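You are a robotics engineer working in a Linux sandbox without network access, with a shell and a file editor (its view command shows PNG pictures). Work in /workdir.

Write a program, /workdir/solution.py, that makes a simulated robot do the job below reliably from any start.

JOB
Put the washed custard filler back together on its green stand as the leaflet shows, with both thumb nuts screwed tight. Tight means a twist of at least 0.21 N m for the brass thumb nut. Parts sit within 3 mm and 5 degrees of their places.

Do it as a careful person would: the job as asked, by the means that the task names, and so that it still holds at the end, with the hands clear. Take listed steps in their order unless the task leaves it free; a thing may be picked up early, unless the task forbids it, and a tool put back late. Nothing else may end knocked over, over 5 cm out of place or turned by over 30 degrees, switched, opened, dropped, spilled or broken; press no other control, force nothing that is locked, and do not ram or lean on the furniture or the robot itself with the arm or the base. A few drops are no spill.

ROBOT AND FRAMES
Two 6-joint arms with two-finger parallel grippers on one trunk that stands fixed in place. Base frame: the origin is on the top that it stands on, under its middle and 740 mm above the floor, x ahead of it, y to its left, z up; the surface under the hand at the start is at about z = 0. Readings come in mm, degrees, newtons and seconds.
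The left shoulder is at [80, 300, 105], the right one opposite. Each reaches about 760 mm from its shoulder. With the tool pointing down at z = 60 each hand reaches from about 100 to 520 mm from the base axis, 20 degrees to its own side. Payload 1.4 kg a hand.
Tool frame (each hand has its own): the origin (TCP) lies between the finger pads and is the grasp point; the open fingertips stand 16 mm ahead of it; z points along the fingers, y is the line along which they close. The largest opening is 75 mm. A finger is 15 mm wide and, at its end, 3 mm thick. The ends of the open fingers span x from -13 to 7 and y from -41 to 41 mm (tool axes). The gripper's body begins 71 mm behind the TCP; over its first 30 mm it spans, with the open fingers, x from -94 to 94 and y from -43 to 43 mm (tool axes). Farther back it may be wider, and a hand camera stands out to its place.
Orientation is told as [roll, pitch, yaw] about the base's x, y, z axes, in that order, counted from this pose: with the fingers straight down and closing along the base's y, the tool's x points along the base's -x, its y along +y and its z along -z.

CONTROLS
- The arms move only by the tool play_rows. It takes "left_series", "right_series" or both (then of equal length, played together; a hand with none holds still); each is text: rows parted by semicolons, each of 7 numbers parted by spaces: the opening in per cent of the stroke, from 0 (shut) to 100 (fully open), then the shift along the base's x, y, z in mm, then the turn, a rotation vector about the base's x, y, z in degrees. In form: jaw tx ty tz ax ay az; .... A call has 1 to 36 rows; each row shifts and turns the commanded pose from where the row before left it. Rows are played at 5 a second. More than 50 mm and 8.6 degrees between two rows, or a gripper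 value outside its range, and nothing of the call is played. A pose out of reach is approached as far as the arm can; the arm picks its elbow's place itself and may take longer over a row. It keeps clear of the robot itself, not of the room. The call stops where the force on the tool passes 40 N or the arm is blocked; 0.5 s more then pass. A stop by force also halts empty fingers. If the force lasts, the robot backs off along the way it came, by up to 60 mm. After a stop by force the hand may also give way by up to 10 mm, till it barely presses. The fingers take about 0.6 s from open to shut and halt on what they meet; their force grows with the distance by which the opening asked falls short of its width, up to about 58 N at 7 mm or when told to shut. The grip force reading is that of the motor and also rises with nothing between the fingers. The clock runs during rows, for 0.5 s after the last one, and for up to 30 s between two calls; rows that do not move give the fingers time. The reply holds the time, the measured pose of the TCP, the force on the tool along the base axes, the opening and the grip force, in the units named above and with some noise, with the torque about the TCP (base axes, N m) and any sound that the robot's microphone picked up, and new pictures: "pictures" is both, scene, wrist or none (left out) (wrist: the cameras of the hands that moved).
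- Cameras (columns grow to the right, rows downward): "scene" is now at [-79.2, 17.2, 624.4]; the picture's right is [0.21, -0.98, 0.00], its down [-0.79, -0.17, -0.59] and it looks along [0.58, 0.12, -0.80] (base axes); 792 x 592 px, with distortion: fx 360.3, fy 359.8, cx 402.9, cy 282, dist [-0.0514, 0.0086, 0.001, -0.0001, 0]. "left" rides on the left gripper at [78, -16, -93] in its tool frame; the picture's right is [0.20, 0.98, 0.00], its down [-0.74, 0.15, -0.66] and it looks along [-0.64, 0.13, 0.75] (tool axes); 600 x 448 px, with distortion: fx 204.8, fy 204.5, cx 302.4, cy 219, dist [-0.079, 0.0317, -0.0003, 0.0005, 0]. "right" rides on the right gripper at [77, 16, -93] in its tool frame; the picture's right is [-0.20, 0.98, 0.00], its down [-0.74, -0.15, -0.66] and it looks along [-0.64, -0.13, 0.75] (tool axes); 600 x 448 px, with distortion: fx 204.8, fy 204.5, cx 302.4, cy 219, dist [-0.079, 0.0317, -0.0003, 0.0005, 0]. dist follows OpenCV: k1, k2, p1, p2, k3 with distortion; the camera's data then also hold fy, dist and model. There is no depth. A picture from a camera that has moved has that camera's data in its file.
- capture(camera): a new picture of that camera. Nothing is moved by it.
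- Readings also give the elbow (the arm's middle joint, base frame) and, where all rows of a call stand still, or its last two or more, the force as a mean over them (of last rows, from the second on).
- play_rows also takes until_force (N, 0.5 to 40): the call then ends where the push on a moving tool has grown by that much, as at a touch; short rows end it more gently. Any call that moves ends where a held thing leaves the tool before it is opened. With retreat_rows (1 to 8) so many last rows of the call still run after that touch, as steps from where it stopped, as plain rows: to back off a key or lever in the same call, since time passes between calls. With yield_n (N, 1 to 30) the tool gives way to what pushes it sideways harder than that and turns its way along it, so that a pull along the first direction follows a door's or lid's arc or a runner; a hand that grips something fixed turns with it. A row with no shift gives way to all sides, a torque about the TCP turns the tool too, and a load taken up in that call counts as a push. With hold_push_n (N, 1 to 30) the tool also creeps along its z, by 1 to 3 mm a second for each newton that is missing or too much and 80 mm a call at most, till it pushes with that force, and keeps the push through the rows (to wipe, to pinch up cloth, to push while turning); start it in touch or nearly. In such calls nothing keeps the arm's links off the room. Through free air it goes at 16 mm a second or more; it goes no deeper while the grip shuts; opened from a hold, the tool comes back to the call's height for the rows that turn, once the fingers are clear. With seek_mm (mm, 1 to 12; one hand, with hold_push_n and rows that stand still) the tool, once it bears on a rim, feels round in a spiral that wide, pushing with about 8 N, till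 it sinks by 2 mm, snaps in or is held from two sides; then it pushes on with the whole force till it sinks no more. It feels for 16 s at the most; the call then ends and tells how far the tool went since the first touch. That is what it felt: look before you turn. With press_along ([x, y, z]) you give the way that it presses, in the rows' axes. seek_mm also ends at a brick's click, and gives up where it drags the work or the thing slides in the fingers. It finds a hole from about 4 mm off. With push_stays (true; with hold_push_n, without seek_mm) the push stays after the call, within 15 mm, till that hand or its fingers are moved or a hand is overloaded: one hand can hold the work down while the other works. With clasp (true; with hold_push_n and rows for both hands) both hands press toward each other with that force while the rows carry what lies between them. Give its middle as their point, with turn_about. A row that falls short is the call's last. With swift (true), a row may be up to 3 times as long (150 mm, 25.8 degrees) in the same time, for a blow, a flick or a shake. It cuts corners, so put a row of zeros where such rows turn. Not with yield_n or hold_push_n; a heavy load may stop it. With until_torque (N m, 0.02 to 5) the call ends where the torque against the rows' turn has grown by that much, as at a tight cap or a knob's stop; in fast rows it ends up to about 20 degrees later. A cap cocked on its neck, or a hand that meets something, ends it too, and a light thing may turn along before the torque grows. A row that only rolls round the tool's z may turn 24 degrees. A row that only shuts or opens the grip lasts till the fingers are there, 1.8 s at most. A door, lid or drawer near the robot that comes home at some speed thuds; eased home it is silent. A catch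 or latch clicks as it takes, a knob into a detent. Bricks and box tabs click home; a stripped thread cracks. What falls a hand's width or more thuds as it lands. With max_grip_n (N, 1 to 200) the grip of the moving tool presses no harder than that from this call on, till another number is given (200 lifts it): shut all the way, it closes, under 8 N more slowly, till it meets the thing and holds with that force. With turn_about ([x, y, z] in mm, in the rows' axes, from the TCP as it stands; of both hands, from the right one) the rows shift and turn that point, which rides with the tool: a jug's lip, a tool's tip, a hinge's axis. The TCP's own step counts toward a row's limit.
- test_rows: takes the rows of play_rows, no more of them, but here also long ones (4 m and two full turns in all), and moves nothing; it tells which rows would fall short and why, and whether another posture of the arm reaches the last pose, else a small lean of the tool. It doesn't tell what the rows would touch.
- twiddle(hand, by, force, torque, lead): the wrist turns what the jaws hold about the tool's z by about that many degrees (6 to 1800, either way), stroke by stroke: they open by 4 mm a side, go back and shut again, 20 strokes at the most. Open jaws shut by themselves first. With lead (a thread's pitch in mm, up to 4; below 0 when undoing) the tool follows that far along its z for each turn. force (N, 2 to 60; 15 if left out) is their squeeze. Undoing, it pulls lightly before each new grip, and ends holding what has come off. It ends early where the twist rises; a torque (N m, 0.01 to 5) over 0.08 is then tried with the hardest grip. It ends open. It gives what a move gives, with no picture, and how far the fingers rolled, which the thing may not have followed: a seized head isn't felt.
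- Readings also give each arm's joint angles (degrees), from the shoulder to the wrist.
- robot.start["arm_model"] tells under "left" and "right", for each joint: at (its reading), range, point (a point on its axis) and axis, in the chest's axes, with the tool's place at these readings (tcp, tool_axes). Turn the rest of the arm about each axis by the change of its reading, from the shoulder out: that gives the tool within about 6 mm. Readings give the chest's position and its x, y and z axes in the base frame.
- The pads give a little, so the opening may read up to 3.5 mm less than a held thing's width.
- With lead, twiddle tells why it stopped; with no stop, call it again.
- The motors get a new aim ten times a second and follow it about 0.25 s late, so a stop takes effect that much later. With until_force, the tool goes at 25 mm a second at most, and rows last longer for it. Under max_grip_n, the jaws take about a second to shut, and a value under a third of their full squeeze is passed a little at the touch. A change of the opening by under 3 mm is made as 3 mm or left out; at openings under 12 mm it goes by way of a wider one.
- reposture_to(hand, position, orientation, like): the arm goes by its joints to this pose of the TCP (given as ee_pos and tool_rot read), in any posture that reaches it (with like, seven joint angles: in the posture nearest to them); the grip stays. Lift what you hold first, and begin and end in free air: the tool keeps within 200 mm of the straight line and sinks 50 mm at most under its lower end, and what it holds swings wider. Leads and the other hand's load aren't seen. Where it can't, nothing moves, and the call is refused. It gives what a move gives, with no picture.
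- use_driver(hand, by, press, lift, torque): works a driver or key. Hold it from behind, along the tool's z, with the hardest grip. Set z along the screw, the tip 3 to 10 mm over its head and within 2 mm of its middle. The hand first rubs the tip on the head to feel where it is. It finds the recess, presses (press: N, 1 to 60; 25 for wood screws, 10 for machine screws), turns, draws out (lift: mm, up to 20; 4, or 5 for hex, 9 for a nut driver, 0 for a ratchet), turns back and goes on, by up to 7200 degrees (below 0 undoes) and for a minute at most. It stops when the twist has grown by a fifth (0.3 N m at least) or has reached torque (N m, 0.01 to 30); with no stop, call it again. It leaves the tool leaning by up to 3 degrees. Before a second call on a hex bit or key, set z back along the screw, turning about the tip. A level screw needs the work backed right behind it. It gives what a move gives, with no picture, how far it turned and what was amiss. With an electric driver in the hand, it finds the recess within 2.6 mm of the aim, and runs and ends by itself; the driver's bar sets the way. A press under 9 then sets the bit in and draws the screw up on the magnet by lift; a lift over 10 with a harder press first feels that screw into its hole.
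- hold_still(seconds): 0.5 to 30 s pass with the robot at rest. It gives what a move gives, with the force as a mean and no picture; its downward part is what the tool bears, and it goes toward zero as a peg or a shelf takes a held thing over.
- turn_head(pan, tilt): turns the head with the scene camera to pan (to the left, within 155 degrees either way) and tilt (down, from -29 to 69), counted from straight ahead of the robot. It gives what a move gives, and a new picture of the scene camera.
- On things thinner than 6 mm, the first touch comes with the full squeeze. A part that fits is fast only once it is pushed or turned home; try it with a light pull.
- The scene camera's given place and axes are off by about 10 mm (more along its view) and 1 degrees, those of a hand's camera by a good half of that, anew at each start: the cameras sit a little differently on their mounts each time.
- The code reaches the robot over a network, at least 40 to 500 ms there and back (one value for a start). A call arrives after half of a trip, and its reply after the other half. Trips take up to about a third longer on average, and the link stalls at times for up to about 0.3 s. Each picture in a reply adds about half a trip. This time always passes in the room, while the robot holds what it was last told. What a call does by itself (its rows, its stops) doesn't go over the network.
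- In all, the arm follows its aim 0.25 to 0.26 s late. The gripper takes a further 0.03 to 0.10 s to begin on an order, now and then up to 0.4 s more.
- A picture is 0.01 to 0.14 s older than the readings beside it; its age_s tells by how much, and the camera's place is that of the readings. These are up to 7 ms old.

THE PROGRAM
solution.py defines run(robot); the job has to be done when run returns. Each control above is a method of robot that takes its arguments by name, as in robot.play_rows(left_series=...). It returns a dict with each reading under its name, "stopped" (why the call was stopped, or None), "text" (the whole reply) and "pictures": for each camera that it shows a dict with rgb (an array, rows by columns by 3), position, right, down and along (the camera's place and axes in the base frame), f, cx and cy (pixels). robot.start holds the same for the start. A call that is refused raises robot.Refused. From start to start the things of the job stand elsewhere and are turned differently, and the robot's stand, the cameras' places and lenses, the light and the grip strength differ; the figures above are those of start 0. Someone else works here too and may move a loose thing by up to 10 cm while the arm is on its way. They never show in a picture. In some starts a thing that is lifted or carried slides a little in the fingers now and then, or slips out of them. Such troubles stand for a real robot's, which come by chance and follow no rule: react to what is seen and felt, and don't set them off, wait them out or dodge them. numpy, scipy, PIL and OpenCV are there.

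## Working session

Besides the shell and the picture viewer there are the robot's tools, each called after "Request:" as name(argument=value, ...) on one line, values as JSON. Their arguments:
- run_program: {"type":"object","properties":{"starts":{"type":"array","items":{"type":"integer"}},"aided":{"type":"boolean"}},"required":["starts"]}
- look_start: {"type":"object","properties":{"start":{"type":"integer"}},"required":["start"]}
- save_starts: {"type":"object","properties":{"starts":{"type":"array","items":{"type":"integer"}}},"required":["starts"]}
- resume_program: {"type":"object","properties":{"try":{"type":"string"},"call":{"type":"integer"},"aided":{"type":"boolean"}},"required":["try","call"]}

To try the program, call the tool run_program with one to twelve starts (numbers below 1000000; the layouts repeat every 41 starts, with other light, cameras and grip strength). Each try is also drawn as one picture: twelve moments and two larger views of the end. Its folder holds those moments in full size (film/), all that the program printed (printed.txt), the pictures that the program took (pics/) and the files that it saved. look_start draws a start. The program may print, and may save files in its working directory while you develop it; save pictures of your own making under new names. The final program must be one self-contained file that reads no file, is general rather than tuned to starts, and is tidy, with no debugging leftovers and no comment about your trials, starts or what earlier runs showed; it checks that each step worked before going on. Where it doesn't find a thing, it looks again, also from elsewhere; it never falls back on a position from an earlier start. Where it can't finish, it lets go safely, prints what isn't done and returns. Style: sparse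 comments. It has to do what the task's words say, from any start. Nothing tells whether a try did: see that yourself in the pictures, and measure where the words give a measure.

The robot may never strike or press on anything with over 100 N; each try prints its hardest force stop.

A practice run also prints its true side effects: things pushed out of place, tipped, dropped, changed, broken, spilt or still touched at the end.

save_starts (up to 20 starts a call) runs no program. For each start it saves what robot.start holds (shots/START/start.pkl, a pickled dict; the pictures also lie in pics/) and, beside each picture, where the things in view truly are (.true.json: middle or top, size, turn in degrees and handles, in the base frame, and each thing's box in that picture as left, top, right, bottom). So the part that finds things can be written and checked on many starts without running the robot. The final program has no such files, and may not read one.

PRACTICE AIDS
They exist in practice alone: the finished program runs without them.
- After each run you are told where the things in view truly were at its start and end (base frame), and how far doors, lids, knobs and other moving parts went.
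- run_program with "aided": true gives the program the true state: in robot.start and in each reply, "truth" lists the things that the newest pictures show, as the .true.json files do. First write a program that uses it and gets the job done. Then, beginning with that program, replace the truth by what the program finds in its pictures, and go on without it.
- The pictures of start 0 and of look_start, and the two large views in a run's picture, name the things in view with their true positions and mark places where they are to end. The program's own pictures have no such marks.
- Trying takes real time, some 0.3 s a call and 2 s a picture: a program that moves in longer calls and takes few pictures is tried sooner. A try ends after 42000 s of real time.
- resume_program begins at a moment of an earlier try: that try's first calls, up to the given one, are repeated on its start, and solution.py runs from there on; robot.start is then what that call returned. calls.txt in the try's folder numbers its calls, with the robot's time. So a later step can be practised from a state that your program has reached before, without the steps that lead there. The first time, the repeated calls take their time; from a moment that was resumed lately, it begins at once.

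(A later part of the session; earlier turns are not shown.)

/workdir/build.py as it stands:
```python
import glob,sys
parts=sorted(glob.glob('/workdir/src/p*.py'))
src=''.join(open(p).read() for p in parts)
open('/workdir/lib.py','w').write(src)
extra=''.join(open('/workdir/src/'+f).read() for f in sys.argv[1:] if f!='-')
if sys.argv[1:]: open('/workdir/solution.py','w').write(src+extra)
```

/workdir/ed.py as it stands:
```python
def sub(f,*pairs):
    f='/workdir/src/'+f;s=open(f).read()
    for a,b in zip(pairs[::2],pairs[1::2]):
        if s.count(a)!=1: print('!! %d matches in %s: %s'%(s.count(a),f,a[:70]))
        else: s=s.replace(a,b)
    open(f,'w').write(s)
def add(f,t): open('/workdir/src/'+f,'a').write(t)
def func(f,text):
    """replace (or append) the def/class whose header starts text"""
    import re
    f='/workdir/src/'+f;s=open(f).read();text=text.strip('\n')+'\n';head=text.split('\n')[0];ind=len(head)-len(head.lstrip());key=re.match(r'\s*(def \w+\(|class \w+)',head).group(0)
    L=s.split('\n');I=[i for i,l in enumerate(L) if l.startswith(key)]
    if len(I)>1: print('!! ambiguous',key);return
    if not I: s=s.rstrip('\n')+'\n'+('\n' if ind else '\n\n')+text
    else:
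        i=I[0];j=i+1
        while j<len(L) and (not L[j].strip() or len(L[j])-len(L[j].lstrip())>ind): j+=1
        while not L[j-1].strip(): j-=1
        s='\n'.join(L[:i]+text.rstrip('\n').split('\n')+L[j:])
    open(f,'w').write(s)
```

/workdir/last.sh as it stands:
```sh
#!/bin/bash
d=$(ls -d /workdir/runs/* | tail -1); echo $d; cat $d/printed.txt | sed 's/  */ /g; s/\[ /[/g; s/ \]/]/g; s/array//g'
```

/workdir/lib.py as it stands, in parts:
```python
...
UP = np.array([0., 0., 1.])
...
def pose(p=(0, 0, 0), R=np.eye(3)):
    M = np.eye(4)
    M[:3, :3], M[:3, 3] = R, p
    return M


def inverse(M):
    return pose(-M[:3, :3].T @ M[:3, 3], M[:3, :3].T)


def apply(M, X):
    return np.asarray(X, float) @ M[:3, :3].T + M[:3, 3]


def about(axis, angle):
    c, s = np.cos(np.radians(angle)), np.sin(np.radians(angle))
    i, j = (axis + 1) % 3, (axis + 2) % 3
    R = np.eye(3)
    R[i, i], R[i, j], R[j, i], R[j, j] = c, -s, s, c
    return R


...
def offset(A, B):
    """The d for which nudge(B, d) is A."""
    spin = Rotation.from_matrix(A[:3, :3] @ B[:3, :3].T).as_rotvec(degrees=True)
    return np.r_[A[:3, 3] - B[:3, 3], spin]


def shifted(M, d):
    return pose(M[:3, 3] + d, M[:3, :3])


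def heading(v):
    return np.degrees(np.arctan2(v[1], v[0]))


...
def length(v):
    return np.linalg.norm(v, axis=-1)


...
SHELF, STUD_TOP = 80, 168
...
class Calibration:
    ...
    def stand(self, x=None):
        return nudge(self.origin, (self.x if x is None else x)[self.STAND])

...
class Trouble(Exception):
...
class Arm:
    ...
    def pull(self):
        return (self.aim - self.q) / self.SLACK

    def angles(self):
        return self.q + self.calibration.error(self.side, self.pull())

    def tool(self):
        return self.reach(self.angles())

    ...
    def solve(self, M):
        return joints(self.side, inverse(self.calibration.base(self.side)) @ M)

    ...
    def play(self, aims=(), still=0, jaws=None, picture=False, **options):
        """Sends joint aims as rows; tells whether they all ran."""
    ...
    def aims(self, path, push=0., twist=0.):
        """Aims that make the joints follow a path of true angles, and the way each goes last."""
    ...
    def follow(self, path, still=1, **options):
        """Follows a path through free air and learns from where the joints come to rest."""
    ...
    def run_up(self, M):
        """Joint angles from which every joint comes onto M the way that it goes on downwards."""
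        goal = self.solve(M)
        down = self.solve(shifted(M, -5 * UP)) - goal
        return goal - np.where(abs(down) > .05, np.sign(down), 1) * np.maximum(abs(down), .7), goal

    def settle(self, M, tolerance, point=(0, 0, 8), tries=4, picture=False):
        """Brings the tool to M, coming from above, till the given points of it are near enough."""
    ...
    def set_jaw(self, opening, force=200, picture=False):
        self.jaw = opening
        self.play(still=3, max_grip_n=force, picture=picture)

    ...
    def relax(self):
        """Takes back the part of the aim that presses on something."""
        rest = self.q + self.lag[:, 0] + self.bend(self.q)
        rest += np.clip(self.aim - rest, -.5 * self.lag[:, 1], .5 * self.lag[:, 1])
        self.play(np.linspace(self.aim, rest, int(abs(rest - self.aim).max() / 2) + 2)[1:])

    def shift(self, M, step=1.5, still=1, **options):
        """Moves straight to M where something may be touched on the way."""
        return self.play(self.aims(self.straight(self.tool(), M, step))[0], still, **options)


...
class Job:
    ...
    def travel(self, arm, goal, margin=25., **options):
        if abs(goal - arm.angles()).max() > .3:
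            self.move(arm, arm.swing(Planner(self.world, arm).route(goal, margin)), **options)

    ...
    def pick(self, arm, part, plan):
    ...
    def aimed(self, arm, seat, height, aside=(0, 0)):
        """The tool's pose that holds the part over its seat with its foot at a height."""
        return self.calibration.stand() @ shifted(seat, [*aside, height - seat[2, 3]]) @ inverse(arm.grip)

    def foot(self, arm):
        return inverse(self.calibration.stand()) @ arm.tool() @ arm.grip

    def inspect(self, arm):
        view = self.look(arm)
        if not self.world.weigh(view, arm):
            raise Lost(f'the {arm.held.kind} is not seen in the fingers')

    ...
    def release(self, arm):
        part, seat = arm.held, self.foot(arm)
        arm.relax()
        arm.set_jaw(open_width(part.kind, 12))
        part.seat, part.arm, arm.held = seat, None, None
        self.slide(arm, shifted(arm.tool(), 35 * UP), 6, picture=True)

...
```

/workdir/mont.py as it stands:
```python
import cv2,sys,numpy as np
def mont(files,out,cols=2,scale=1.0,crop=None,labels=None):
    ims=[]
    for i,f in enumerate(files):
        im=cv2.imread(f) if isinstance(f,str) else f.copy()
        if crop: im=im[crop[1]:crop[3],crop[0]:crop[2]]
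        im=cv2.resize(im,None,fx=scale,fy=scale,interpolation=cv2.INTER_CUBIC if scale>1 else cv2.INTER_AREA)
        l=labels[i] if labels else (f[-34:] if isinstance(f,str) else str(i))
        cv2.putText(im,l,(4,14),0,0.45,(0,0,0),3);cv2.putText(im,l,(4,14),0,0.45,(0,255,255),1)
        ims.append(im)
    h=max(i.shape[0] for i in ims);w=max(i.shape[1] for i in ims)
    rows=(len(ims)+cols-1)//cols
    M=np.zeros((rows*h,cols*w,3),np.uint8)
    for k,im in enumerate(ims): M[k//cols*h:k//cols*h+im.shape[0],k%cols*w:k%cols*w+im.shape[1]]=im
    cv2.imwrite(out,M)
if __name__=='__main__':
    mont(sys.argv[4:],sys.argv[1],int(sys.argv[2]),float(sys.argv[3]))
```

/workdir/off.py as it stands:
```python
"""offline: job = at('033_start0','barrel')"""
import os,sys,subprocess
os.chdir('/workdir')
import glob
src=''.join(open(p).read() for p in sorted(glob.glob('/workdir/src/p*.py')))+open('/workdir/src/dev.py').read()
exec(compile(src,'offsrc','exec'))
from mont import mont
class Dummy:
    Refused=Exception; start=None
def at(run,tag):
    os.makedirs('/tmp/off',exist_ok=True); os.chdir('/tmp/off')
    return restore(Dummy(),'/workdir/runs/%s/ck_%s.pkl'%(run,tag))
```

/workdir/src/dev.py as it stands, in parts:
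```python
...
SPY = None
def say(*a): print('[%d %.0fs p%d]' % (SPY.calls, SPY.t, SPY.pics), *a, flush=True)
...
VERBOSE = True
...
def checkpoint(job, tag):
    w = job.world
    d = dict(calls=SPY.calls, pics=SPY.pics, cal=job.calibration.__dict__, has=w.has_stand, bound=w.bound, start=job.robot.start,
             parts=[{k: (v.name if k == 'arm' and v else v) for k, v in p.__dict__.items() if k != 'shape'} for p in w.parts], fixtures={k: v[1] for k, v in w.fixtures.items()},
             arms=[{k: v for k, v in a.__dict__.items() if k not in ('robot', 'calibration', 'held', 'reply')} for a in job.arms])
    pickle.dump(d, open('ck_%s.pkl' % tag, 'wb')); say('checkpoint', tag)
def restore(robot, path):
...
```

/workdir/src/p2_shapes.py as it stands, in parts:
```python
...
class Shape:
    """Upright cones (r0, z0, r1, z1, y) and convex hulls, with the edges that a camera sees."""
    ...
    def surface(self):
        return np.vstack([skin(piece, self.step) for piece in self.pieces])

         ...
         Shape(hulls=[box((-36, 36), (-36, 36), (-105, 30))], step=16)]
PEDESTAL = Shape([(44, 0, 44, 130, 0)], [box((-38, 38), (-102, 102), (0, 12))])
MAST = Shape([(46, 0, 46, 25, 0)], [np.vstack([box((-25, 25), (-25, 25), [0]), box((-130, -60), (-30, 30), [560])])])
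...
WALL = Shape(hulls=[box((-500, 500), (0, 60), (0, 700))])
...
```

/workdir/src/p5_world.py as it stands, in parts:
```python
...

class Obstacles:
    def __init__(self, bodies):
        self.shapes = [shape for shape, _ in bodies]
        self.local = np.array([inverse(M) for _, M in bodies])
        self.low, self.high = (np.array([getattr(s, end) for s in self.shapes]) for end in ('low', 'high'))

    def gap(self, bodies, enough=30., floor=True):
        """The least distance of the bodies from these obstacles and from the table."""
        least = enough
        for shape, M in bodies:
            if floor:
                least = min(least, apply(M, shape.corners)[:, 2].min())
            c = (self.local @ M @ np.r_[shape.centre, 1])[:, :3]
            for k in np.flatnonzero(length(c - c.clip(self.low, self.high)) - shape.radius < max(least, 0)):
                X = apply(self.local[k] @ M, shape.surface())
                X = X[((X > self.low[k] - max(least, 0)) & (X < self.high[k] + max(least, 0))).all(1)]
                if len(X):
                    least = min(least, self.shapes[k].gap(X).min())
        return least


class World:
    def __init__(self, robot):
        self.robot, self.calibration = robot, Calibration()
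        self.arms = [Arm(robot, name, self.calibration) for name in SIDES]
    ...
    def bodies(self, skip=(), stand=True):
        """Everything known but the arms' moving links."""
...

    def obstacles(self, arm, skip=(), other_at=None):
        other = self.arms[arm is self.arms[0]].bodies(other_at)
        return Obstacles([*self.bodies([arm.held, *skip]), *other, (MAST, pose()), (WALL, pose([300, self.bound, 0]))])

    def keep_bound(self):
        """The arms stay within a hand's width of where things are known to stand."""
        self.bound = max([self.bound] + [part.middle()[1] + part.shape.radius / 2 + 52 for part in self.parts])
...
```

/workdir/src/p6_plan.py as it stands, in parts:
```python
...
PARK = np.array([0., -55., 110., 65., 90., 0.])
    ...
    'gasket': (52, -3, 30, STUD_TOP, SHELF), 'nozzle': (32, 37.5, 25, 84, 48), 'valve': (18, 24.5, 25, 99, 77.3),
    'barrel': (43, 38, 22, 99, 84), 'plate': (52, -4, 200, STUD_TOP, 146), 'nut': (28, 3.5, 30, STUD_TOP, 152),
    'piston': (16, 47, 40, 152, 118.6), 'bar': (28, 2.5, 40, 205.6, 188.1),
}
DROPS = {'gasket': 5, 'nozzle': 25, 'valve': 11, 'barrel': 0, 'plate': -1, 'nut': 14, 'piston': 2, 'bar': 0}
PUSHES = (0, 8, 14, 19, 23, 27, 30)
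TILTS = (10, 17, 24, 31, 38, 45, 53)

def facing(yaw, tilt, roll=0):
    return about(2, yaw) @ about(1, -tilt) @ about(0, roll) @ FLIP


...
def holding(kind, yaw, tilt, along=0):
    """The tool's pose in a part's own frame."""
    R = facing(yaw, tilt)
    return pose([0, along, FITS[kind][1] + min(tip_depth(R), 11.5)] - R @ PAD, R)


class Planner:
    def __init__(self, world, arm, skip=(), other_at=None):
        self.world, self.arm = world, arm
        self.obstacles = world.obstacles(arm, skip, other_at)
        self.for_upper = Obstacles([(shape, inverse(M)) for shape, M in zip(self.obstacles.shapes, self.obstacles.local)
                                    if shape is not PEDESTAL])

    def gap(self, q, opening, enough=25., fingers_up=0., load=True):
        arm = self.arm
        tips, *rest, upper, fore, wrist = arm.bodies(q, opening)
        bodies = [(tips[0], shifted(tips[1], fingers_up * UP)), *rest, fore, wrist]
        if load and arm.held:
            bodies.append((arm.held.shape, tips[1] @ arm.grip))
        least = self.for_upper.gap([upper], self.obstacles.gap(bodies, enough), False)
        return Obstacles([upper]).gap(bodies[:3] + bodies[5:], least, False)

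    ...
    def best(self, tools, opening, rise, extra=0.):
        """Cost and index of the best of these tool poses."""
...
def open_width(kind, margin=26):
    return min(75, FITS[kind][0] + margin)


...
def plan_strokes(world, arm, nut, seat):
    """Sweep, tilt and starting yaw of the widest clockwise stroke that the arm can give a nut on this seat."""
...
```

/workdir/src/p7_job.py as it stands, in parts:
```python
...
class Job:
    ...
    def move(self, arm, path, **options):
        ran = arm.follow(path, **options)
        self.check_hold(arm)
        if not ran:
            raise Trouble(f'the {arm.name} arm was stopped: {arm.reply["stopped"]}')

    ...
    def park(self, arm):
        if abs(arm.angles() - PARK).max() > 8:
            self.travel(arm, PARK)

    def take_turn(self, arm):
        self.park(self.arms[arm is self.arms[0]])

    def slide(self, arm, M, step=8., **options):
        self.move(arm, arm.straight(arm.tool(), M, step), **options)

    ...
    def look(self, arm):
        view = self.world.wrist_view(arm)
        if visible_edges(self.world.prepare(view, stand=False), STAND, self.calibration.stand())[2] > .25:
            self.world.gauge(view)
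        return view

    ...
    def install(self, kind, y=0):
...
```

```bash
cd /workdir && cat > /tmp/e.py <<'E'
from ed import *
func('p5_world.py','''
class Obstacles:
    """Bodies (shape, pose) or (shape, pose, extra room to be left)."""

    def __init__(self, bodies):
        self.shapes = [body[0] for body in bodies]
        self.local = np.array([inverse(body[1]) for body in bodies])
        self.room = np.array([sum(body[2:]) for body in bodies])
        self.low, self.high = (np.array([getattr(s, end) for s in self.shapes]) for end in ('low', 'high'))

    def gap(self, bodies, enough=30., floor=True):
        """The least distance of the bodies from these obstacles and from the table."""
        least = enough
        for shape, M in bodies:
            if floor:
                least = min(least, apply(M, shape.corners)[:, 2].min())
            c = (self.local @ M @ np.r_[shape.centre, 1])[:, :3]
            for k in np.flatnonzero(length(c - c.clip(self.low, self.high)) - shape.radius < max(least, 0) + self.room):
                X, reach = apply(self.local[k] @ M, shape.surface()), max(least, 0) + self.room[k]
                X = X[((X > self.low[k] - reach) & (X < self.high[k] + reach)).all(1)]
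                if len(X):
                    least = min(least, self.shapes[k].gap(X).min() - self.room[k])
        return least
''')
sub('p5_world.py','''    def obstacles(self, arm, skip=(), other_at=None):
        other = self.arms[arm is self.arms[0]].bodies(other_at)
        return Obstacles([*self.bodies([arm.held, *skip]), *other, (MAST, pose()), (WALL, pose([300, self.bound, 0]))])
''','''    def obstacles(self, arm, skip=(), other_at=None):
        """What an arm has to keep off, with the room that the robot's own guard asks for."""
        other = self.arms[arm is self.arms[0]].bodies(other_at)
        things = [(shape, M, 20 * (shape is PEDESTAL)) for shape, M in self.bodies([arm.held, *skip])]
        return [*things, *((*body, 35) for body in other), (MAST, pose(), 14), (WALL, pose([300, self.bound, 0]))]
''')
sub('p6_plan.py','''        self.obstacles = world.obstacles(arm, skip, other_at)
        self.for_upper = Obstacles([(shape, inverse(M)) for shape, M in zip(self.obstacles.shapes, self.obstacles.local)
                                    if shape is not PEDESTAL])
''','''        bodies = world.obstacles(arm, skip, other_at)
        self.obstacles, self.for_upper = Obstacles(bodies), Obstacles([b for b in bodies if b[0] is not PEDESTAL])
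''','Obstacles([upper]).gap','Obstacles([(*upper, 16)]).gap')
sub('p2_shapes.py','PEDESTAL = Shape([(44, 0, 44, 130, 0)]','PEDESTAL = Shape([(44, 0, 44, 50, 0), (52, 50, 52, 135, 0)]')
open('src/x1.py','w').write('''
def tr(arm, name):
    return [(t['centre'], t['yaw'], t['tilt'], {k: v for k, v in t.items() if k not in ('name', 'centre', 'size', 'yaw', 'tilt', 'box', 'foot_top_z')}) for t in arm.reply.get('truth', []) if name in t['name'] and t['centre'][2] > 100]
def run(robot):
    global VERBOSE
    job = restore(robot, '/workdir/runs/036_start0/ck_plate.pkl'); w = job.world; cal = job.calibration; VERBOSE = False
    arm = job.arms[1]; y = -122
    part = max([p for p in w.parts if p.kind == 'nut'], key=lambda p: p.pose[1, 3])
    sweep, tilt, yaw = plan_strokes(w, arm, part, cal.stand() @ pose([0, y, 152]))
    def plan():
        tools = np.array([part.pose @ holding('nut', a, tilt) for a in range(0, 360, 15)])
        c, k = Planner(w, arm, (), PARK).best(tools, open_width('nut'), 45)
        return c, tools[k], None
    job.pick(arm, part, plan)
    a0 = heading((inverse(arm.grip))[:3, 1]) - 90
    seat = pose([0, y, 152], about(2, yaw - 3 - a0))
    say('seat', sweep, tilt, yaw, arm.solve(job.aimed(arm, seat, 170)), 'op', arm.opening)
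    job.travel(arm, arm.solve(job.aimed(arm, seat, 184)), picture=True); job.inspect(arm)
    for _ in range(2):
        arm.settle(job.aimed(arm, seat, 172), .6, apply(arm.grip, [0, 0, 0])); job.inspect(arm); say(job.foot(arm)[:3, 3], tr(arm, 'nut'))
    checkpoint(job, 'over')
    for z in (168, 165, 162, 159):
        arm.shift(job.aimed(arm, seat, z), picture=True); say('z', z, job.foot(arm)[:3, 3], arm.force, tr(arm, 'nut'))
    z = job.foot(arm)[2, 3]
    checkpoint(job, 'on')
    for a in range(0, sweep - 20, 24):
        path = arm.solve(np.array([job.aimed(arm, seat @ pose(R=about(2, -b)), z - 1) for b in np.arange(a + 6, a + 25, 6)]))
        arm.play(arm.aims(path, 2)[0], 1, picture=True)
        say('turn', a + 24, job.foot(arm)[:3, 3], arm.force, arm.moment, tr(arm, 'nut'))
    job.inspect(arm)
    job.release(arm); say(tr(arm, 'nut')); checkpoint(job, 'started')
''')
E
PYTHONPATH=. python /tmp/e.py && python build.py dev.py x1.py && cat > t1.py <<'E'
from off import *
job=at('036_start0','plate');w=job.world
for part in [p for p in w.parts if p.kind=='nut']:
  for arm in job.arms:
    print(part.pose[:2,3],arm.name,[round(Planner(w, arm, (), PARK).best(np.array([part.pose @ holding('nut', a, tilt) for a in range(0, 360, 15)]), open_width('nut'), 45)[0],1) for tilt in TILTS])
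print([Planner(w,a,(),PARK).gap(PARK,75,100) for a in job.arms])
E
python t1.py
```

```text
[179.78 -75.48] left [np.float64(3.5), np.float64(3.5), np.float64(3.6), np.float64(3.7), np.float64(3.7), np.float64(5.8), inf]
[179.78 -75.48] right [np.float64(3.3), np.float64(3.3), np.float64(3.5), np.float64(4.1), np.float64(8.5), np.float64(11.7), inf]
[150.49  30.24] left [np.float64(5.7), np.float64(5.8), np.float64(5.9), np.float64(6.0), np.float64(7.6), np.float64(8.1), inf]
[150.49  30.24] right [np.float64(5.4), np.float64(5.4), np.float64(5.4), np.float64(5.4), np.float64(5.5), np.float64(5.5), inf]
[np.float64(60.43584262906033), np.float64(59.07819929936403)]
```

Request:
resume_program(try="036_start0", call=244, aided=true)

```text
start 0: the program ran to its end; ended at 782 s after 29 calls; force stops 0; side effects: none; picture: runs/039_start0/film.png
truly, at the start (base frame, mm): custard filler stand middle [315.0, 50.0, 84.0], turned -90.0 degrees; white nozzle middle [408.0, 368.0, 26.0], turned 17.0 degrees; white nozzle middle [209.0, 99.0, 26.0], turned -172.0 degrees; white nozzle middle [131.0, 104.0, 26.0], turned -152.0 degrees; blue gasket middle [255.0, -260.0, 18.0], turned -90.0 degrees; red valve middle [245.0, 420.0, 42.0], turned -90.0 degrees; red valve middle [245.0, 350.0, 42.0], turned -90.0 degrees; red valve middle [245.0, 280.0, 42.0], turned -90.0 degrees; amber barrel middle [355.0, 473.0, 31.0], turned 30.0 degrees; amber barrel middle [208.0, 32.0, 31.0], turned 175.0 degrees; amber barrel middle [167.0, 487.0, 31.0], turned -76.0 degrees; clamp plate middle [345.0, -260.0, 19.0], turned -90.0 degrees; wooden push bar middle [460.0, -266.0, 21.0], turned 52.0 degrees; black piston middle [490.0, -60.0, 44.0],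 turned -4.0 degrees; black piston middle [452.0, 250.0, 44.0], turned -57.0 degrees; black piston middle [461.0, 91.0, 44.0], turned 20.0 degrees
truly, at the end (base frame, mm): custard filler stand middle [315.0, 50.0, 84.0], turned -90.0 degrees; blue gasket middle [315.0, 50.0, 82.0], turned -90.0 degrees; red valve middle [471.0, -40.0, 9.0], turned -33.0 degrees; red valve middle [434.0, 72.0, 9.0], turned 76.0 degrees; amber barrel middle [315.0, 51.0, 115.0], turned -45.0 degrees; amber barrel middle [314.0, -25.0, 115.0], turned 174.0 degrees; amber barrel middle [314.0, 127.0, 115.0], turned -120.0 degrees; clamp plate middle [316.0, 50.0, 149.0], turned -90.0 degrees; wooden push bar middle [460.0, -266.0, 22.0], turned 52.0 degrees; black piston middle [490.0, -60.0, 44.0], turned -4.0 degrees; black piston middle [452.0, 250.0, 44.0], turned -57.0 degrees; black piston middle [461.0, 91.0, 44.0], turned 20.0 degrees; brass thumb nut middle [181.0, -77.0, 9.0], turned 34.0 degrees; brass thumb nut middle [315.0, -72.0, 168.0], turned -82.0 degrees; leaflet middle [639.0, 50.0, 133.0], turned -90.0 degrees
[252 735s p76] seat 126 38 -252 [ 30.19   4.52  85.87  77.72  52.75 -70.26] op 27.0
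[256 748s p78] [   1.   -122.13  172.54] [([316.0, -72.0, 181.0], 38.0, 0, {})]
[261 760s p79] [  -0.31 -122.71  171.68] [([315.0, -72.0, 180.0], 38.0, 0, {})]
[261 760s p79] checkpoint over
[262 762s p80] z 168 [  -0.08 -122.33  168.04] [1.2 0.2 0.6] [([315.0, -72.0, 177.0], 38.0, 0, {})]
[263 764s p81] z 165 [   0.61 -122.42  165.86] [2.4 0.5 1.5] [([316.0, -72.0, 174.0], 38.0, 0, {})]
[264 766s p82] z 162 [   0.58 -122.13  163.93] [3.5 0.7 1.7] [([316.0, -72.0, 172.0], 38.0, 0, {})]
[265 768s p83] z 159 [  -0.59 -121.79  159.74] [1.9 0.9 0.4] [([315.0, -72.0, 168.0], 38.0, 0, {})]
[265 768s p83] checkpoint on
[266 770s p84] turn 24 [   0.57 -122.34  159.86] [2.2 1.2 1.9] [ 0.01 -0.15  0.05] [([315.0, -72.0, 168.0], 15.0, 0, {})]
[267 771s p85] turn 48 [   0.17 -122.07  159.73] [1.7 0.8 2.8] [ 0.01 -0.1   0.08] [([315.0, -72.0, 168.0], -9.0, 0, {})]
[268 773s p86] turn 72 [   0.39 -122.31  159.21] [-1.1 -0.7 -0.6] [-0.12 -0.05  0.08] [([315.0, -72.0, 168.0], -33.0, 0, {})]
[269 775s p87] turn 96 [   0.34 -122.67  159.02] [-0.9 -2.4 -0.1] [-0.15  0.02  0.07] [([315.0, -72.0, 168.0], -57.0, 0, {})]
[270 777s p88] turn 120 [   0.36 -123.01  158.8 ] [-0.5 -4.  -0.2] [-0.08  0.11  0.04] [([315.0, -72.0, 168.0], -81.0, 0, {})]
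[273 782s p89] [([315.0, -72.0, 168.0], -82.0, 0, {})]
[273 782s p89] checkpoint started
```

```bash
cd /workdir && cat > src/x1.py <<'E'

def tr(arm, name):
    return [(t['centre'], t['yaw'], t['tilt']) for t in arm.reply.get('truth', []) if name in t['name'] and t['centre'][2] > 100]
def run(robot):
    global VERBOSE
    job = restore(robot, '/workdir/runs/039_start0/ck_started.pkl'); w = job.world; cal = job.calibration; VERBOSE = False
    arm = job.arms[1]; y = -122
    part = max([p for p in w.parts if p.kind == 'nut'], key=lambda p: p.pose[1, 3])
    sweep, tilt, yaw = plan_strokes(w, arm, part, cal.stand() @ pose([0, y, 152]))
    z = 159.5
    def at(a, z): return cal.stand() @ pose([0, y, z]) @ holding('nut', yaw - a, tilt)
    def arc(a, b, z0, z1, step=7):
        n = int(abs(b - a) / step) + 2
        return arm.solve(np.array([at(*k) for k in np.linspace((a, z0), (b, z1), n)[1:]]))
    arm.jaw = 42
    arm.follow(arc(120, 0, z + 33, z + 20)); arm.settle(at(0, z + 12), 1, tries=1); arm.shift(at(0, z), 3)
    for k in range(22):
        arm.play(still=6, jaws=[0] * 6, max_grip_n=20)
        m0 = arm.moment
        ran = arm.play(arm.aims(arc(0, sweep, z, z - .4), 1.5)[0], 1, until_torque=.3)
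        rel = inverse(cal.stand()) @ arm.tool(); a = (yaw - heading(rel[:3, 1]) + 90 + 90) % 360 - 90
        say('turn', ran, 'a %.1f' % a, 'z %.1f' % z, arm.force, m0, arm.moment, arm.pull().round(1), arm.opening)
        if not ran or arm.moment[2] > .2: checkpoint(job, 'tight%d' % k)
        arm.relax(); arm.set_jaw(42)
        arm.follow(arc(a, 0, z, z), picture=True)
        t = tr(arm, 'nut'); say(t)
        if t: z = t[0][0][2] - 8.5
        if not ran: break
    checkpoint(job, 'snug')
E
python build.py dev.py x1.py && python -c "import solution"
```

```text
(no output)
```

Request:
resume_program(try="039_start0", call=273, aided=true)

```text
start 0: the program ran to its end; ended at 1130 s after 113 calls; force stops 0; side effects: none; picture: runs/040_start0/film.png
truly, at the start (base frame, mm): custard filler stand middle [315.0, 50.0, 84.0], turned -90.0 degrees; white nozzle middle [408.0, 368.0, 26.0], turned 17.0 degrees; white nozzle middle [209.0, 99.0, 26.0], turned -172.0 degrees; white nozzle middle [131.0, 104.0, 26.0], turned -152.0 degrees; blue gasket middle [255.0, -260.0, 18.0], turned -90.0 degrees; red valve middle [245.0, 420.0, 42.0], turned -90.0 degrees; red valve middle [245.0, 350.0, 42.0], turned -90.0 degrees; red valve middle [245.0, 280.0, 42.0], turned -90.0 degrees; amber barrel middle [355.0, 473.0, 31.0], turned 30.0 degrees; amber barrel middle [208.0, 32.0, 31.0], turned 175.0 degrees; amber barrel middle [167.0, 487.0, 31.0], turned -76.0 degrees; clamp plate middle [345.0, -260.0, 19.0], turned -90.0 degrees; wooden push bar middle [460.0, -266.0, 21.0], turned 52.0 degrees; black piston middle [490.0, -60.0, 44.0], turned -4.0 degrees; black piston middle [452.0, 250.0, 44.0], turned -57.0 degrees; black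 piston middle [461.0, 91.0, 44.0], turned 20.0 degrees
truly, at the end (base frame, mm): custard filler stand middle [315.0, 50.0, 84.0], turned -90.0 degrees; blue gasket middle [315.0, 50.0, 82.0], turned -90.0 degrees; red valve middle [471.0, -40.0, 9.0], turned -33.0 degrees; red valve middle [434.0, 72.0, 9.0], turned 76.0 degrees; amber barrel middle [315.0, 51.0, 115.0], turned -46.0 degrees; amber barrel middle [314.0, -25.0, 115.0], turned 174.0 degrees; amber barrel middle [314.0, 127.0, 115.0], turned -120.0 degrees; clamp plate middle [317.0, 49.0, 162.0], turned -91.0 degrees; wooden push bar middle [460.0, -266.0, 22.0], turned 52.0 degrees; black piston middle [490.0, -60.0, 44.0], turned -4.0 degrees; black piston middle [452.0, 250.0, 44.0], turned -57.0 degrees; black piston middle [461.0, 91.0, 44.0], turned 20.0 degrees; brass thumb nut middle [181.0, -77.0, 9.0], turned 34.0 degrees; brass thumb nut middle [315.0, -72.0, 158.0], turned 87.0 degrees; leaflet middle [639.0, 50.0, 133.0], turned -90.0 degrees
.0, 0)]
[323 939s p98] turn True a 125.3 z 155.5 [ 0.4 -2.7 -0.6] [-0.03  0.02 -0.04] [-0.05  0.03  0.05] [ 2.4  1.  -1.6  2.6 -0.8  2. ] 27.0
[326 946s p99] [([315.0, -72.0, 163.0], 114.0, 0)]
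[328 954s p99] turn True a 124.9 z 154.5 [-0.2 -3.2 -0.6] [-0.01 -0.03 -0.02] [-0.06  0.02  0.08] [ 2.2  1.4 -1.5  2.3 -0.9  2.5] 27.0
[331 962s p100] [([315.0, -72.0, 163.0], -6.0, 0)]
[333 970s p100] turn True a 125.1 z 154.5 [ 0.1 -4.   0.1] [-0.04 -0.05 -0.02] [-0.03  0.01  0.06] [ 2.5  1.3 -1.9  2.7 -0.5  2.4] 27.2
[336 977s p101] [([315.0, -72.0, 162.0], -131.0, 0)]
[338 985s p101] turn True a 125.1 z 153.5 [ 0.1 -3.3  0.1] [ 0.   -0.01 -0.06] [-0.07  0.04  0.08] [ 2.5  1.4 -1.7  2.9 -0.6  2.1] 27.4
[341 992s p102] [([315.0, -72.0, 162.0], 104.0, 0)]
[343 1000s p102] turn True a 124.8 z 153.5 [-0.4 -3.   0.3] [-0.01 -0.14 -0.08] [-0.06  0.09  0.05] [ 2.9  1.2 -1.5  2.5  0.3  2.4] 27.2
[346 1007s p103] [([315.0, -72.0, 162.0], -22.0, 0)]
[348 1015s p103] turn True a 125.0 z 153.5 [-0.5 -2.7  0.2] [-0.02 -0.11  0.01] [-0.1   0.09  0.05] [ 2.5  1.2 -1.3  2.2 -0.6  2.3] 26.8
[351 1022s p104] [([315.0, -72.0, 161.0], -150.0, 0)]
[353 1030s p104] turn True a 125.0 z 152.5 [-0.1 -2.7  0. ] [ 0.03 -0.12 -0.07] [-0.09  0.04  0.06] [ 3.   1.5 -1.7  3.1 -0.6  2.7] 26.8
[356 1038s p105] [([315.0, -72.0, 161.0], 87.0, 0)]
[358 1046s p105] turn True a 125.1 z 152.5 [-0.5 -2.7  0.7] [-0.02 -0.06 -0.01] [-0.08  0.05  0.07] [ 3.1  1.1 -1.4  2.4  0.2  2.2] 26.8
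[361 1053s p106] [([315.0, -72.0, 160.0], -35.0, 0)]
[363 1061s p106] turn True a 125.1 z 151.5 [-0.3 -3.   0.7] [-0.02 -0.07 -0.09] [-0.1   0.08  0.08] [ 3.1  1.3 -1.2  2.2 -0.8  2.8] 26.8
[366 1068s p107] [([315.0, -72.0, 160.0], -153.0, 0)]
[368 1076s p107] turn True a 124.8 z 151.5 [ 0.2 -2.7  0.5] [ 0.    0.   -0.03] [-0.11  0.01  0.07] [ 2.8  1.3 -1.4  2.4 -0.6  2.7] 26.8
[371 1083s p108] [([315.0, -72.0, 159.0], 87.0, 0)]
[373 1092s p108] turn True a 125.0 z 150.5 [ 0.9 -2.4  1. ] [-0.1   0.02 -0.07] [-0.12  0.07  0.09] [ 2.7  1.1 -1.3  2.6 -1.   2.3] 26.8
[376 1099s p109] [([315.0, -72.0, 159.0], -33.0, 0)]
[378 1107s p109] turn True a 124.9 z 150.5 [ 1.2 -2.8  0.4] [ 0.01 -0.09 -0.08] [-0.09  0.12  0.09] [ 2.5  1.  -1.4  2.6 -0.7  2.4] 26.8
[381 1114s p110] [([315.0, -72.0, 159.0], -154.0, 0)]
[383 1122s p110] turn True a 124.9 z 150.5 [-0.3 -3.3  0.7] [ 0.02 -0.1  -0.02] [-0.09  0.03  0.07] [ 2.2  1.2 -1.5  2.1 -0.7  2.3] 26.8
[386 1130s p111] [([315.0, -72.0, 158.0], 87.0, 0)]
[386 1130s p111] checkpoint snug
```

```bash
cd /workdir; ./last.sh | grep -v turn | awk '{print $1,$6,$7}' | tr '\n' ';'; ls runs/040_start0/pics | tail -4; python mont.py /tmp/m.png 2 1 runs/040_start0/film/11*.png $(ls runs/040_start0/pics/*right.png | tail -1)
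```

```text
/workdir/runs/040_start0  ;[281 167.0], 151.0,;[286 167.0], 26.0,;[291 166.0], -96.0,;[296 166.0], 143.0,;[301 165.0], 20.0,;[306 165.0], -105.0,;[311 165.0], 129.0,;[316 164.0], 1.0,;[321 164.0], -123.0,;[326 163.0], 114.0,;[331 163.0], -6.0,;[336 162.0], -131.0,;[341 162.0], 104.0,;[346 162.0], -22.0,;[351 161.0], -150.0,;[356 161.0], 87.0,;[361 160.0], -35.0,;[366 160.0], -153.0,;[371 159.0], 87.0,;[376 159.0], -33.0,;[381 159.0], -154.0,;[386 158.0], 87.0,;[386  ;444_right.json
444_right.png
449_right.json
449_right.png
```

View /tmp/m.png

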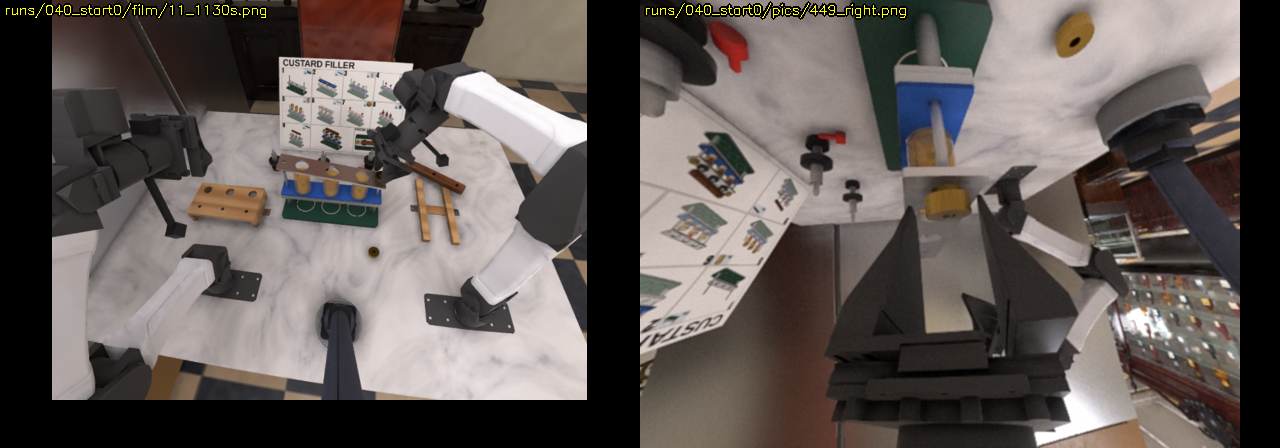

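```bash
cd /workdir && cat > /tmp/e.py <<'E'
from ed import *
sub('p6_plan.py',"'nut': (28, 3.5, 30, STUD_TOP, 152)","'nut': (28, 3.5, 30, STUD_TOP, 159.5)","'nut': 14,","'nut': 0,",
'PUSHES =','''CLAMPED, PITCH, TWIST = 152, 1.25, .32
PUSHES =''')
add('p7_job.py','''
    def screw(self, nut, lowest):
        """Turns a nut down to a height or till it is tight; tells whether it is tight."""
        y = nut.seat[1, 3]
        plans = [plan_strokes(self.world, arm, nut, self.calibration.stand() @ pose([0, y, CLAMPED])) for arm in self.arms]
        arm, (sweep, tilt, yaw) = max(zip(self.arms, plans), key=lambda option: option[1][0] + 15 * (not parked(option[0])))
        if sweep < 18:
            raise Trouble('a nut cannot be turned')

        def at(angle, higher=0.):
            height = max(nut.seat[2, 3] - PITCH * angle / 360, CLAMPED) + higher
            return self.calibration.stand() @ pose([0, y, height]) @ holding('nut', yaw - angle, tilt)

        def arc(start, end, step=7.):
            return arm.solve(np.array([at(a) for a in np.linspace(start, end, int(abs(end - start) / step) + 2)[1:]]))

        self.take_turn(arm)
        arm.jaw = open_width('nut', 14)
        self.travel(arm, arm.run_up(at(0, 24))[0], 15)
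        arm.settle(at(0, 16), 1.2, tries=2, picture=True)
        self.look(arm)
        arm.shift(at(0), 3)
        tight, free = False, []
        while not tight and nut.seat[2, 3] > lowest + .05:
            end = min(sweep, (nut.seat[2, 3] - lowest) / PITCH * 360)
            arm.play(still=6, jaws=[0] * 6, max_grip_n=20)
            arm.play(arm.aims(arc(0, end), 1)[0], 2, until_torque=TWIST)
            angle = -offset(arm.tool(), at(0))[5]
            say('stroke', round(angle, 1), nut.seat[2, 3].round(2), arm.force, arm.moment, arm.opening)
            tight = arm.moment[2] > TWIST
            arm.relax()
            arm.set_jaw(open_width('nut', 14))
            nut.seat = shifted(nut.seat, -PITCH * angle / 360 * UP)
            arm.shift(at(angle, 0)) if 0 else None
            self.move(arm, arc(angle, 0))
        self.slide(arm, shifted(arm.tool(), 24 * UP), 6, picture=True)
        return tight
''')
sub('p7_job.py','''        if abs(arm.angles() - PARK).max() > 8:
''','''        if not parked(arm):
''',"            arm.shift(at(angle, 0)) if 0 else None\n","")
sub('p6_plan.py','def facing(','''def parked(arm):
    return abs(arm.angles() - PARK).max() < 8


def facing(''')
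open('src/x1.py','w').write('''
def tr(arm, name):
    return [(t['centre'], t['yaw'], t['tilt']) for t in arm.reply.get('truth', []) if name in t['name'] and t['centre'][2] > 100]
def run(robot):
    global VERBOSE
    job = restore(robot, '/workdir/runs/039_start0/ck_started.pkl'); w = job.world; cal = job.calibration; VERBOSE = False
    a = max([p for p in w.parts if p.kind == 'nut'], key=lambda p: p.pose[1, 3])
    a.seat = pose([0, -122, 159.5 - 1.25 / 3])
    job.screw(a, 152.6); say(tr(job.arms[1], 'nut'))
    job.install('nut', 122)
    b = [p for p in w.parts if p.kind == 'nut' and p is not a][0]
    job.screw(b, 152.6); say(tr(job.arms[0], 'nut'))
    checkpoint(job, 'loose')
''')
E
PYTHONPATH=. python /tmp/e.py && python build.py dev.py x1.py && python -c "import solution"
```

```text
(no output)
```

Request:
resume_program(try="039_start0", call=273, aided=true)

```text
start 0: the program ran to its end; ended at 1353 s after 189 calls; force stops 0; side effects: none; picture: runs/041_start0/film.png
truly, at the start (base frame, mm): custard filler stand middle [315.0, 50.0, 84.0], turned -90.0 degrees; white nozzle middle [408.0, 368.0, 26.0], turned 17.0 degrees; white nozzle middle [209.0, 99.0, 26.0], turned -172.0 degrees; white nozzle middle [131.0, 104.0, 26.0], turned -152.0 degrees; blue gasket middle [255.0, -260.0, 18.0], turned -90.0 degrees; red valve middle [245.0, 420.0, 42.0], turned -90.0 degrees; red valve middle [245.0, 350.0, 42.0], turned -90.0 degrees; red valve middle [245.0, 280.0, 42.0], turned -90.0 degrees; amber barrel middle [355.0, 473.0, 31.0], turned 30.0 degrees; amber barrel middle [208.0, 32.0, 31.0], turned 175.0 degrees; amber barrel middle [167.0, 487.0, 31.0], turned -76.0 degrees; clamp plate middle [345.0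, -260.0, 19.0], turned -90.0 degrees; wooden push bar middle [460.0, -266.0, 21.0], turned 52.0 degrees; black piston middle [490.0, -60.0, 44.0], turned -4.0 degrees; black piston middle [452.0, 250.0, 44.0], turned -57.0 degrees; black piston middle [461.0, 91.0, 44.0], turned 20.0 degrees
truly, at the end (base frame, mm): custard filler stand middle [315.0, 50.0, 84.0], turned -90.0 degrees; blue gasket middle [315.0, 50.0, 82.0], turned -90.0 degrees; red valve middle [471.0, -40.0, 9.0], turned -33.0 degrees; amber barrel middle [315.0, 51.0, 115.0], turned -46.0 degrees; amber barrel middle [314.0, -25.0, 115.0], turned 174.0 degrees; amber barrel middle [314.0, 127.0, 115.0], turned -120.0 degrees; clamp plate middle [315.0, 50.0, 149.0], turned -90.0 degrees; wooden push bar middle [460.0, -266.0, 22.0], turned 52.0 degrees; black piston middle [490.0, -60.0, 44.0], turned -4.0 degrees; black piston middle [452.0, 250.0, 44.0], turned -57.0 degrees; black piston middle [461.0, 91.0, 44.0], turned 20.0 degrees; brass thumb nut middle [315.0, 172.0, 161.0], turned -93.0 degrees; brass thumb nut middle [315.0, -72.0, 161.0], turned -125.0 degrees; leaflet middle [639.0, 50.0, 133.0], turned -90.0 degrees
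65 [ 0.3 -2.3  0.2] [-0.1   0.06  0.1 ] 26.8
[289 837s p91] stroke 125.2 158.21 [ 0.3 -2.  -0.7] [-0.13  0.07  0.08] 26.8
[294 853s p91] stroke 125.8 157.78 [ 0.5 -3.5  0.8] [-0.04  0.02  0.06] 26.8
[299 869s p91] stroke 125.7 157.34 [ 0.4 -4.4 -0.1] [ 0.05 -0.01  0.09] 27.0
[304 884s p91] stroke 125.2 156.91 [ 0.4 -3.1  0.5] [-0.11  0.07  0.04] 27.2
[309 900s p91] stroke 125.2 156.47 [ 1.1 -2.8  0.4] [-0.04  0.1   0.07] 27.4
[314 915s p91] stroke 125.0 156.04 [ 0.2 -3.4  0.4] [-0.09  0.1   0.05] 27.0
[319 931s p91] stroke 125.5 155.6 [ 1.1 -3.5 -0.6] [-0.04  0.04  0.08] 26.8
[324 946s p91] stroke 125.4 155.17 [ 0.2 -2.7 -0.5] [-0.06  0.    0.05] 26.8
[329 961s p91] stroke 125.7 154.73 [ 0.3 -2.2  0.4] [-0.08  0.01  0.04] 26.8
[334 977s p91] stroke 125.2 154.29 [ 0.1 -2.2  0.1] [-0.1   0.02  0.07] 27.0
[339 993s p91] stroke 125.5 153.86 [ 0.4 -2.7 -0.1] [-0.02  0.05  0.01] 27.0
[344 1008s p91] stroke 125.1 153.42 [ 0.3 -2.2  0.7] [-0.07  0.05  0.06] 27.2
[349 1023s p91] stroke 111.4 152.99 [ 1.1 -2.4  0.4] [-0.09  0.04  0.13] 27.4
[353 1032s p92] [([315.0, -72.0, 161.0], -125.0, 0)]
[378 1099s p98] seated nut [ 0.25  0.11 -0.3   0.42  0.54  0.  ]
[383 1117s p99] stroke 125.5 159.5 [-4.1 -0.6 -0.3] [ 0.07 -0.02  0.03] 27.0
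[388 1132s p99] stroke 124.9 159.06 [-2.3 -0.2  0.2] [-0.04  0.02  0.07] 26.8
[393 1147s p99] stroke 124.7 158.63 [-2.4 -2.1  0.3] [0.01 0.03 0.06] 27.2
[398 1162s p99] stroke 124.7 158.2 [-2.4 -0.9 -0.2] [-0.01  0.05  0.03] 27.4
[403 1177s p99] stroke 124.7 157.76 [ 0.  -1.  -0.6] [0.01 0.11 0.05] 27.4
[408 1192s p99] stroke 124.7 157.33 [-2.4 -0.7  0.8] [0.06 0.11 0.06] 27.2
[413 1208s p99] stroke 124.8 156.9 [-1.8 -1.6  0.7] [0.03 0.12 0.04] 26.8
[418 1223s p99] stroke 124.8 156.46 [-2.2 -1.6 -0.5] [0.03 0.   0.05] 27.0
[423 1238s p99] stroke 125.0 156.03 [-2.9 -1.   0.2] [0.01 0.04 0.06] 26.8
[428 1253s p99] stroke 125.1 155.6 [-3.3 -1.1  0.6] [ 0.03 -0.08  0.05] 27.2
[433 1268s p99] stroke 124.8 155.16 [-2.5 -1.8  0. ] [0.04 0.05 0.06] 27.2
[438 1283s p99] stroke 124.6 154.73 [-2.6 -1.8  0.1] [0.05 0.02 0.06] 27.4
[443 1299s p99] stroke 124.6 154.3 [-3.5 -1.7 -0.2] [ 0.07 -0.08  0.01] 27.2
[448 1314s p99] stroke 124.4 153.86 [-2.5 -0.8  0.3] [0.08 0.15 0.1 ] 27.0
[453 1329s p99] stroke 124.9 153.43 [-3.8 -1.6  0.4] [ 0.05 -0.02  0.1 ] 26.8
[458 1344s p99] stroke 113.5 153.0 [-2.1 -1.7  0.3] [0.03 0.05 0.09] 26.8
[462 1352s p100] [([315.0, 172.0, 161.0], -93.0, 0), ([315.0, -72.0, 161.0], -125.0, 0)]
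[462 1352s p100] checkpoint loose
```

```bash
cd /workdir && cat > src/x1.py <<'E'

def tr(arm, name, y):
    return [(t['centre'][2], t['yaw']) for t in arm.reply.get('truth', []) if name in t['name'] and t['centre'][2] > 100 and abs(t['centre'][1] - y) < 70]
def run(robot):
    global VERBOSE
    job = restore(robot, '/workdir/runs/041_start0/ck_loose.pkl'); w = job.world; cal = job.calibration; VERBOSE = False
    for arm, y, limit in ((job.arms[0], 122, .45), (job.arms[1], -122, .45), (job.arms[0], 122, .45), (job.arms[0], 122, 3)):
        nut = [p for p in w.parts if p.kind == 'nut' and abs(p.seat[1, 3] - y) < 5][0]
        sweep, tilt, yaw = plan_strokes(w, arm, nut, cal.stand() @ pose([0, y, 152]))
        def at(angle, higher=0.): return cal.stand() @ pose([0, y, 152 + higher]) @ holding('nut', yaw - angle, tilt)
        def arc(start, end, step=7.): return arm.solve(np.array([at(a) for a in np.linspace(start, end, int(abs(end - start) / step) + 2)[1:]]))
        job.take_turn(arm); arm.jaw = 42
        job.travel(arm, arm.run_up(at(0, 24))[0], 15); arm.settle(at(0, 16), 1.2, tries=2); arm.shift(at(0), 3)
        done = False
        for k in range(5):
            arm.play(still=6, jaws=[0] * 6, max_grip_n=200 if limit > 1 else 25)
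            a = 0
            while a < sweep - 10 and not done:
                s = 30 if arm.moment[2] < .15 and a + 30 < sweep and limit < 1 else 8
                arm.play(arm.aims(arc(a, a + s, 4), 1)[0], 2, picture=True); a += s
                angle = -offset(arm.tool(), at(0))[5]
                say(y, 'cmd', a, 'tool %.1f' % angle, arm.moment[2], arm.force, tr(arm, 'nut', 50 + y), tr(arm, 'plate', 50))
                done = arm.moment[2] > limit
            arm.relax(); arm.set_jaw(42); job.move(arm, arc(-offset(arm.tool(), at(0))[5], 0))
            if done or limit > 1: break
        job.slide(arm, shifted(arm.tool(), 24 * UP), 6, picture=True); say('end', tr(arm, 'nut', 50 + y))
        checkpoint(job, 'n%d' % SPY.calls)
E
python build.py dev.py x1.py && python -c "import solution"
```

```text
(no output)
```

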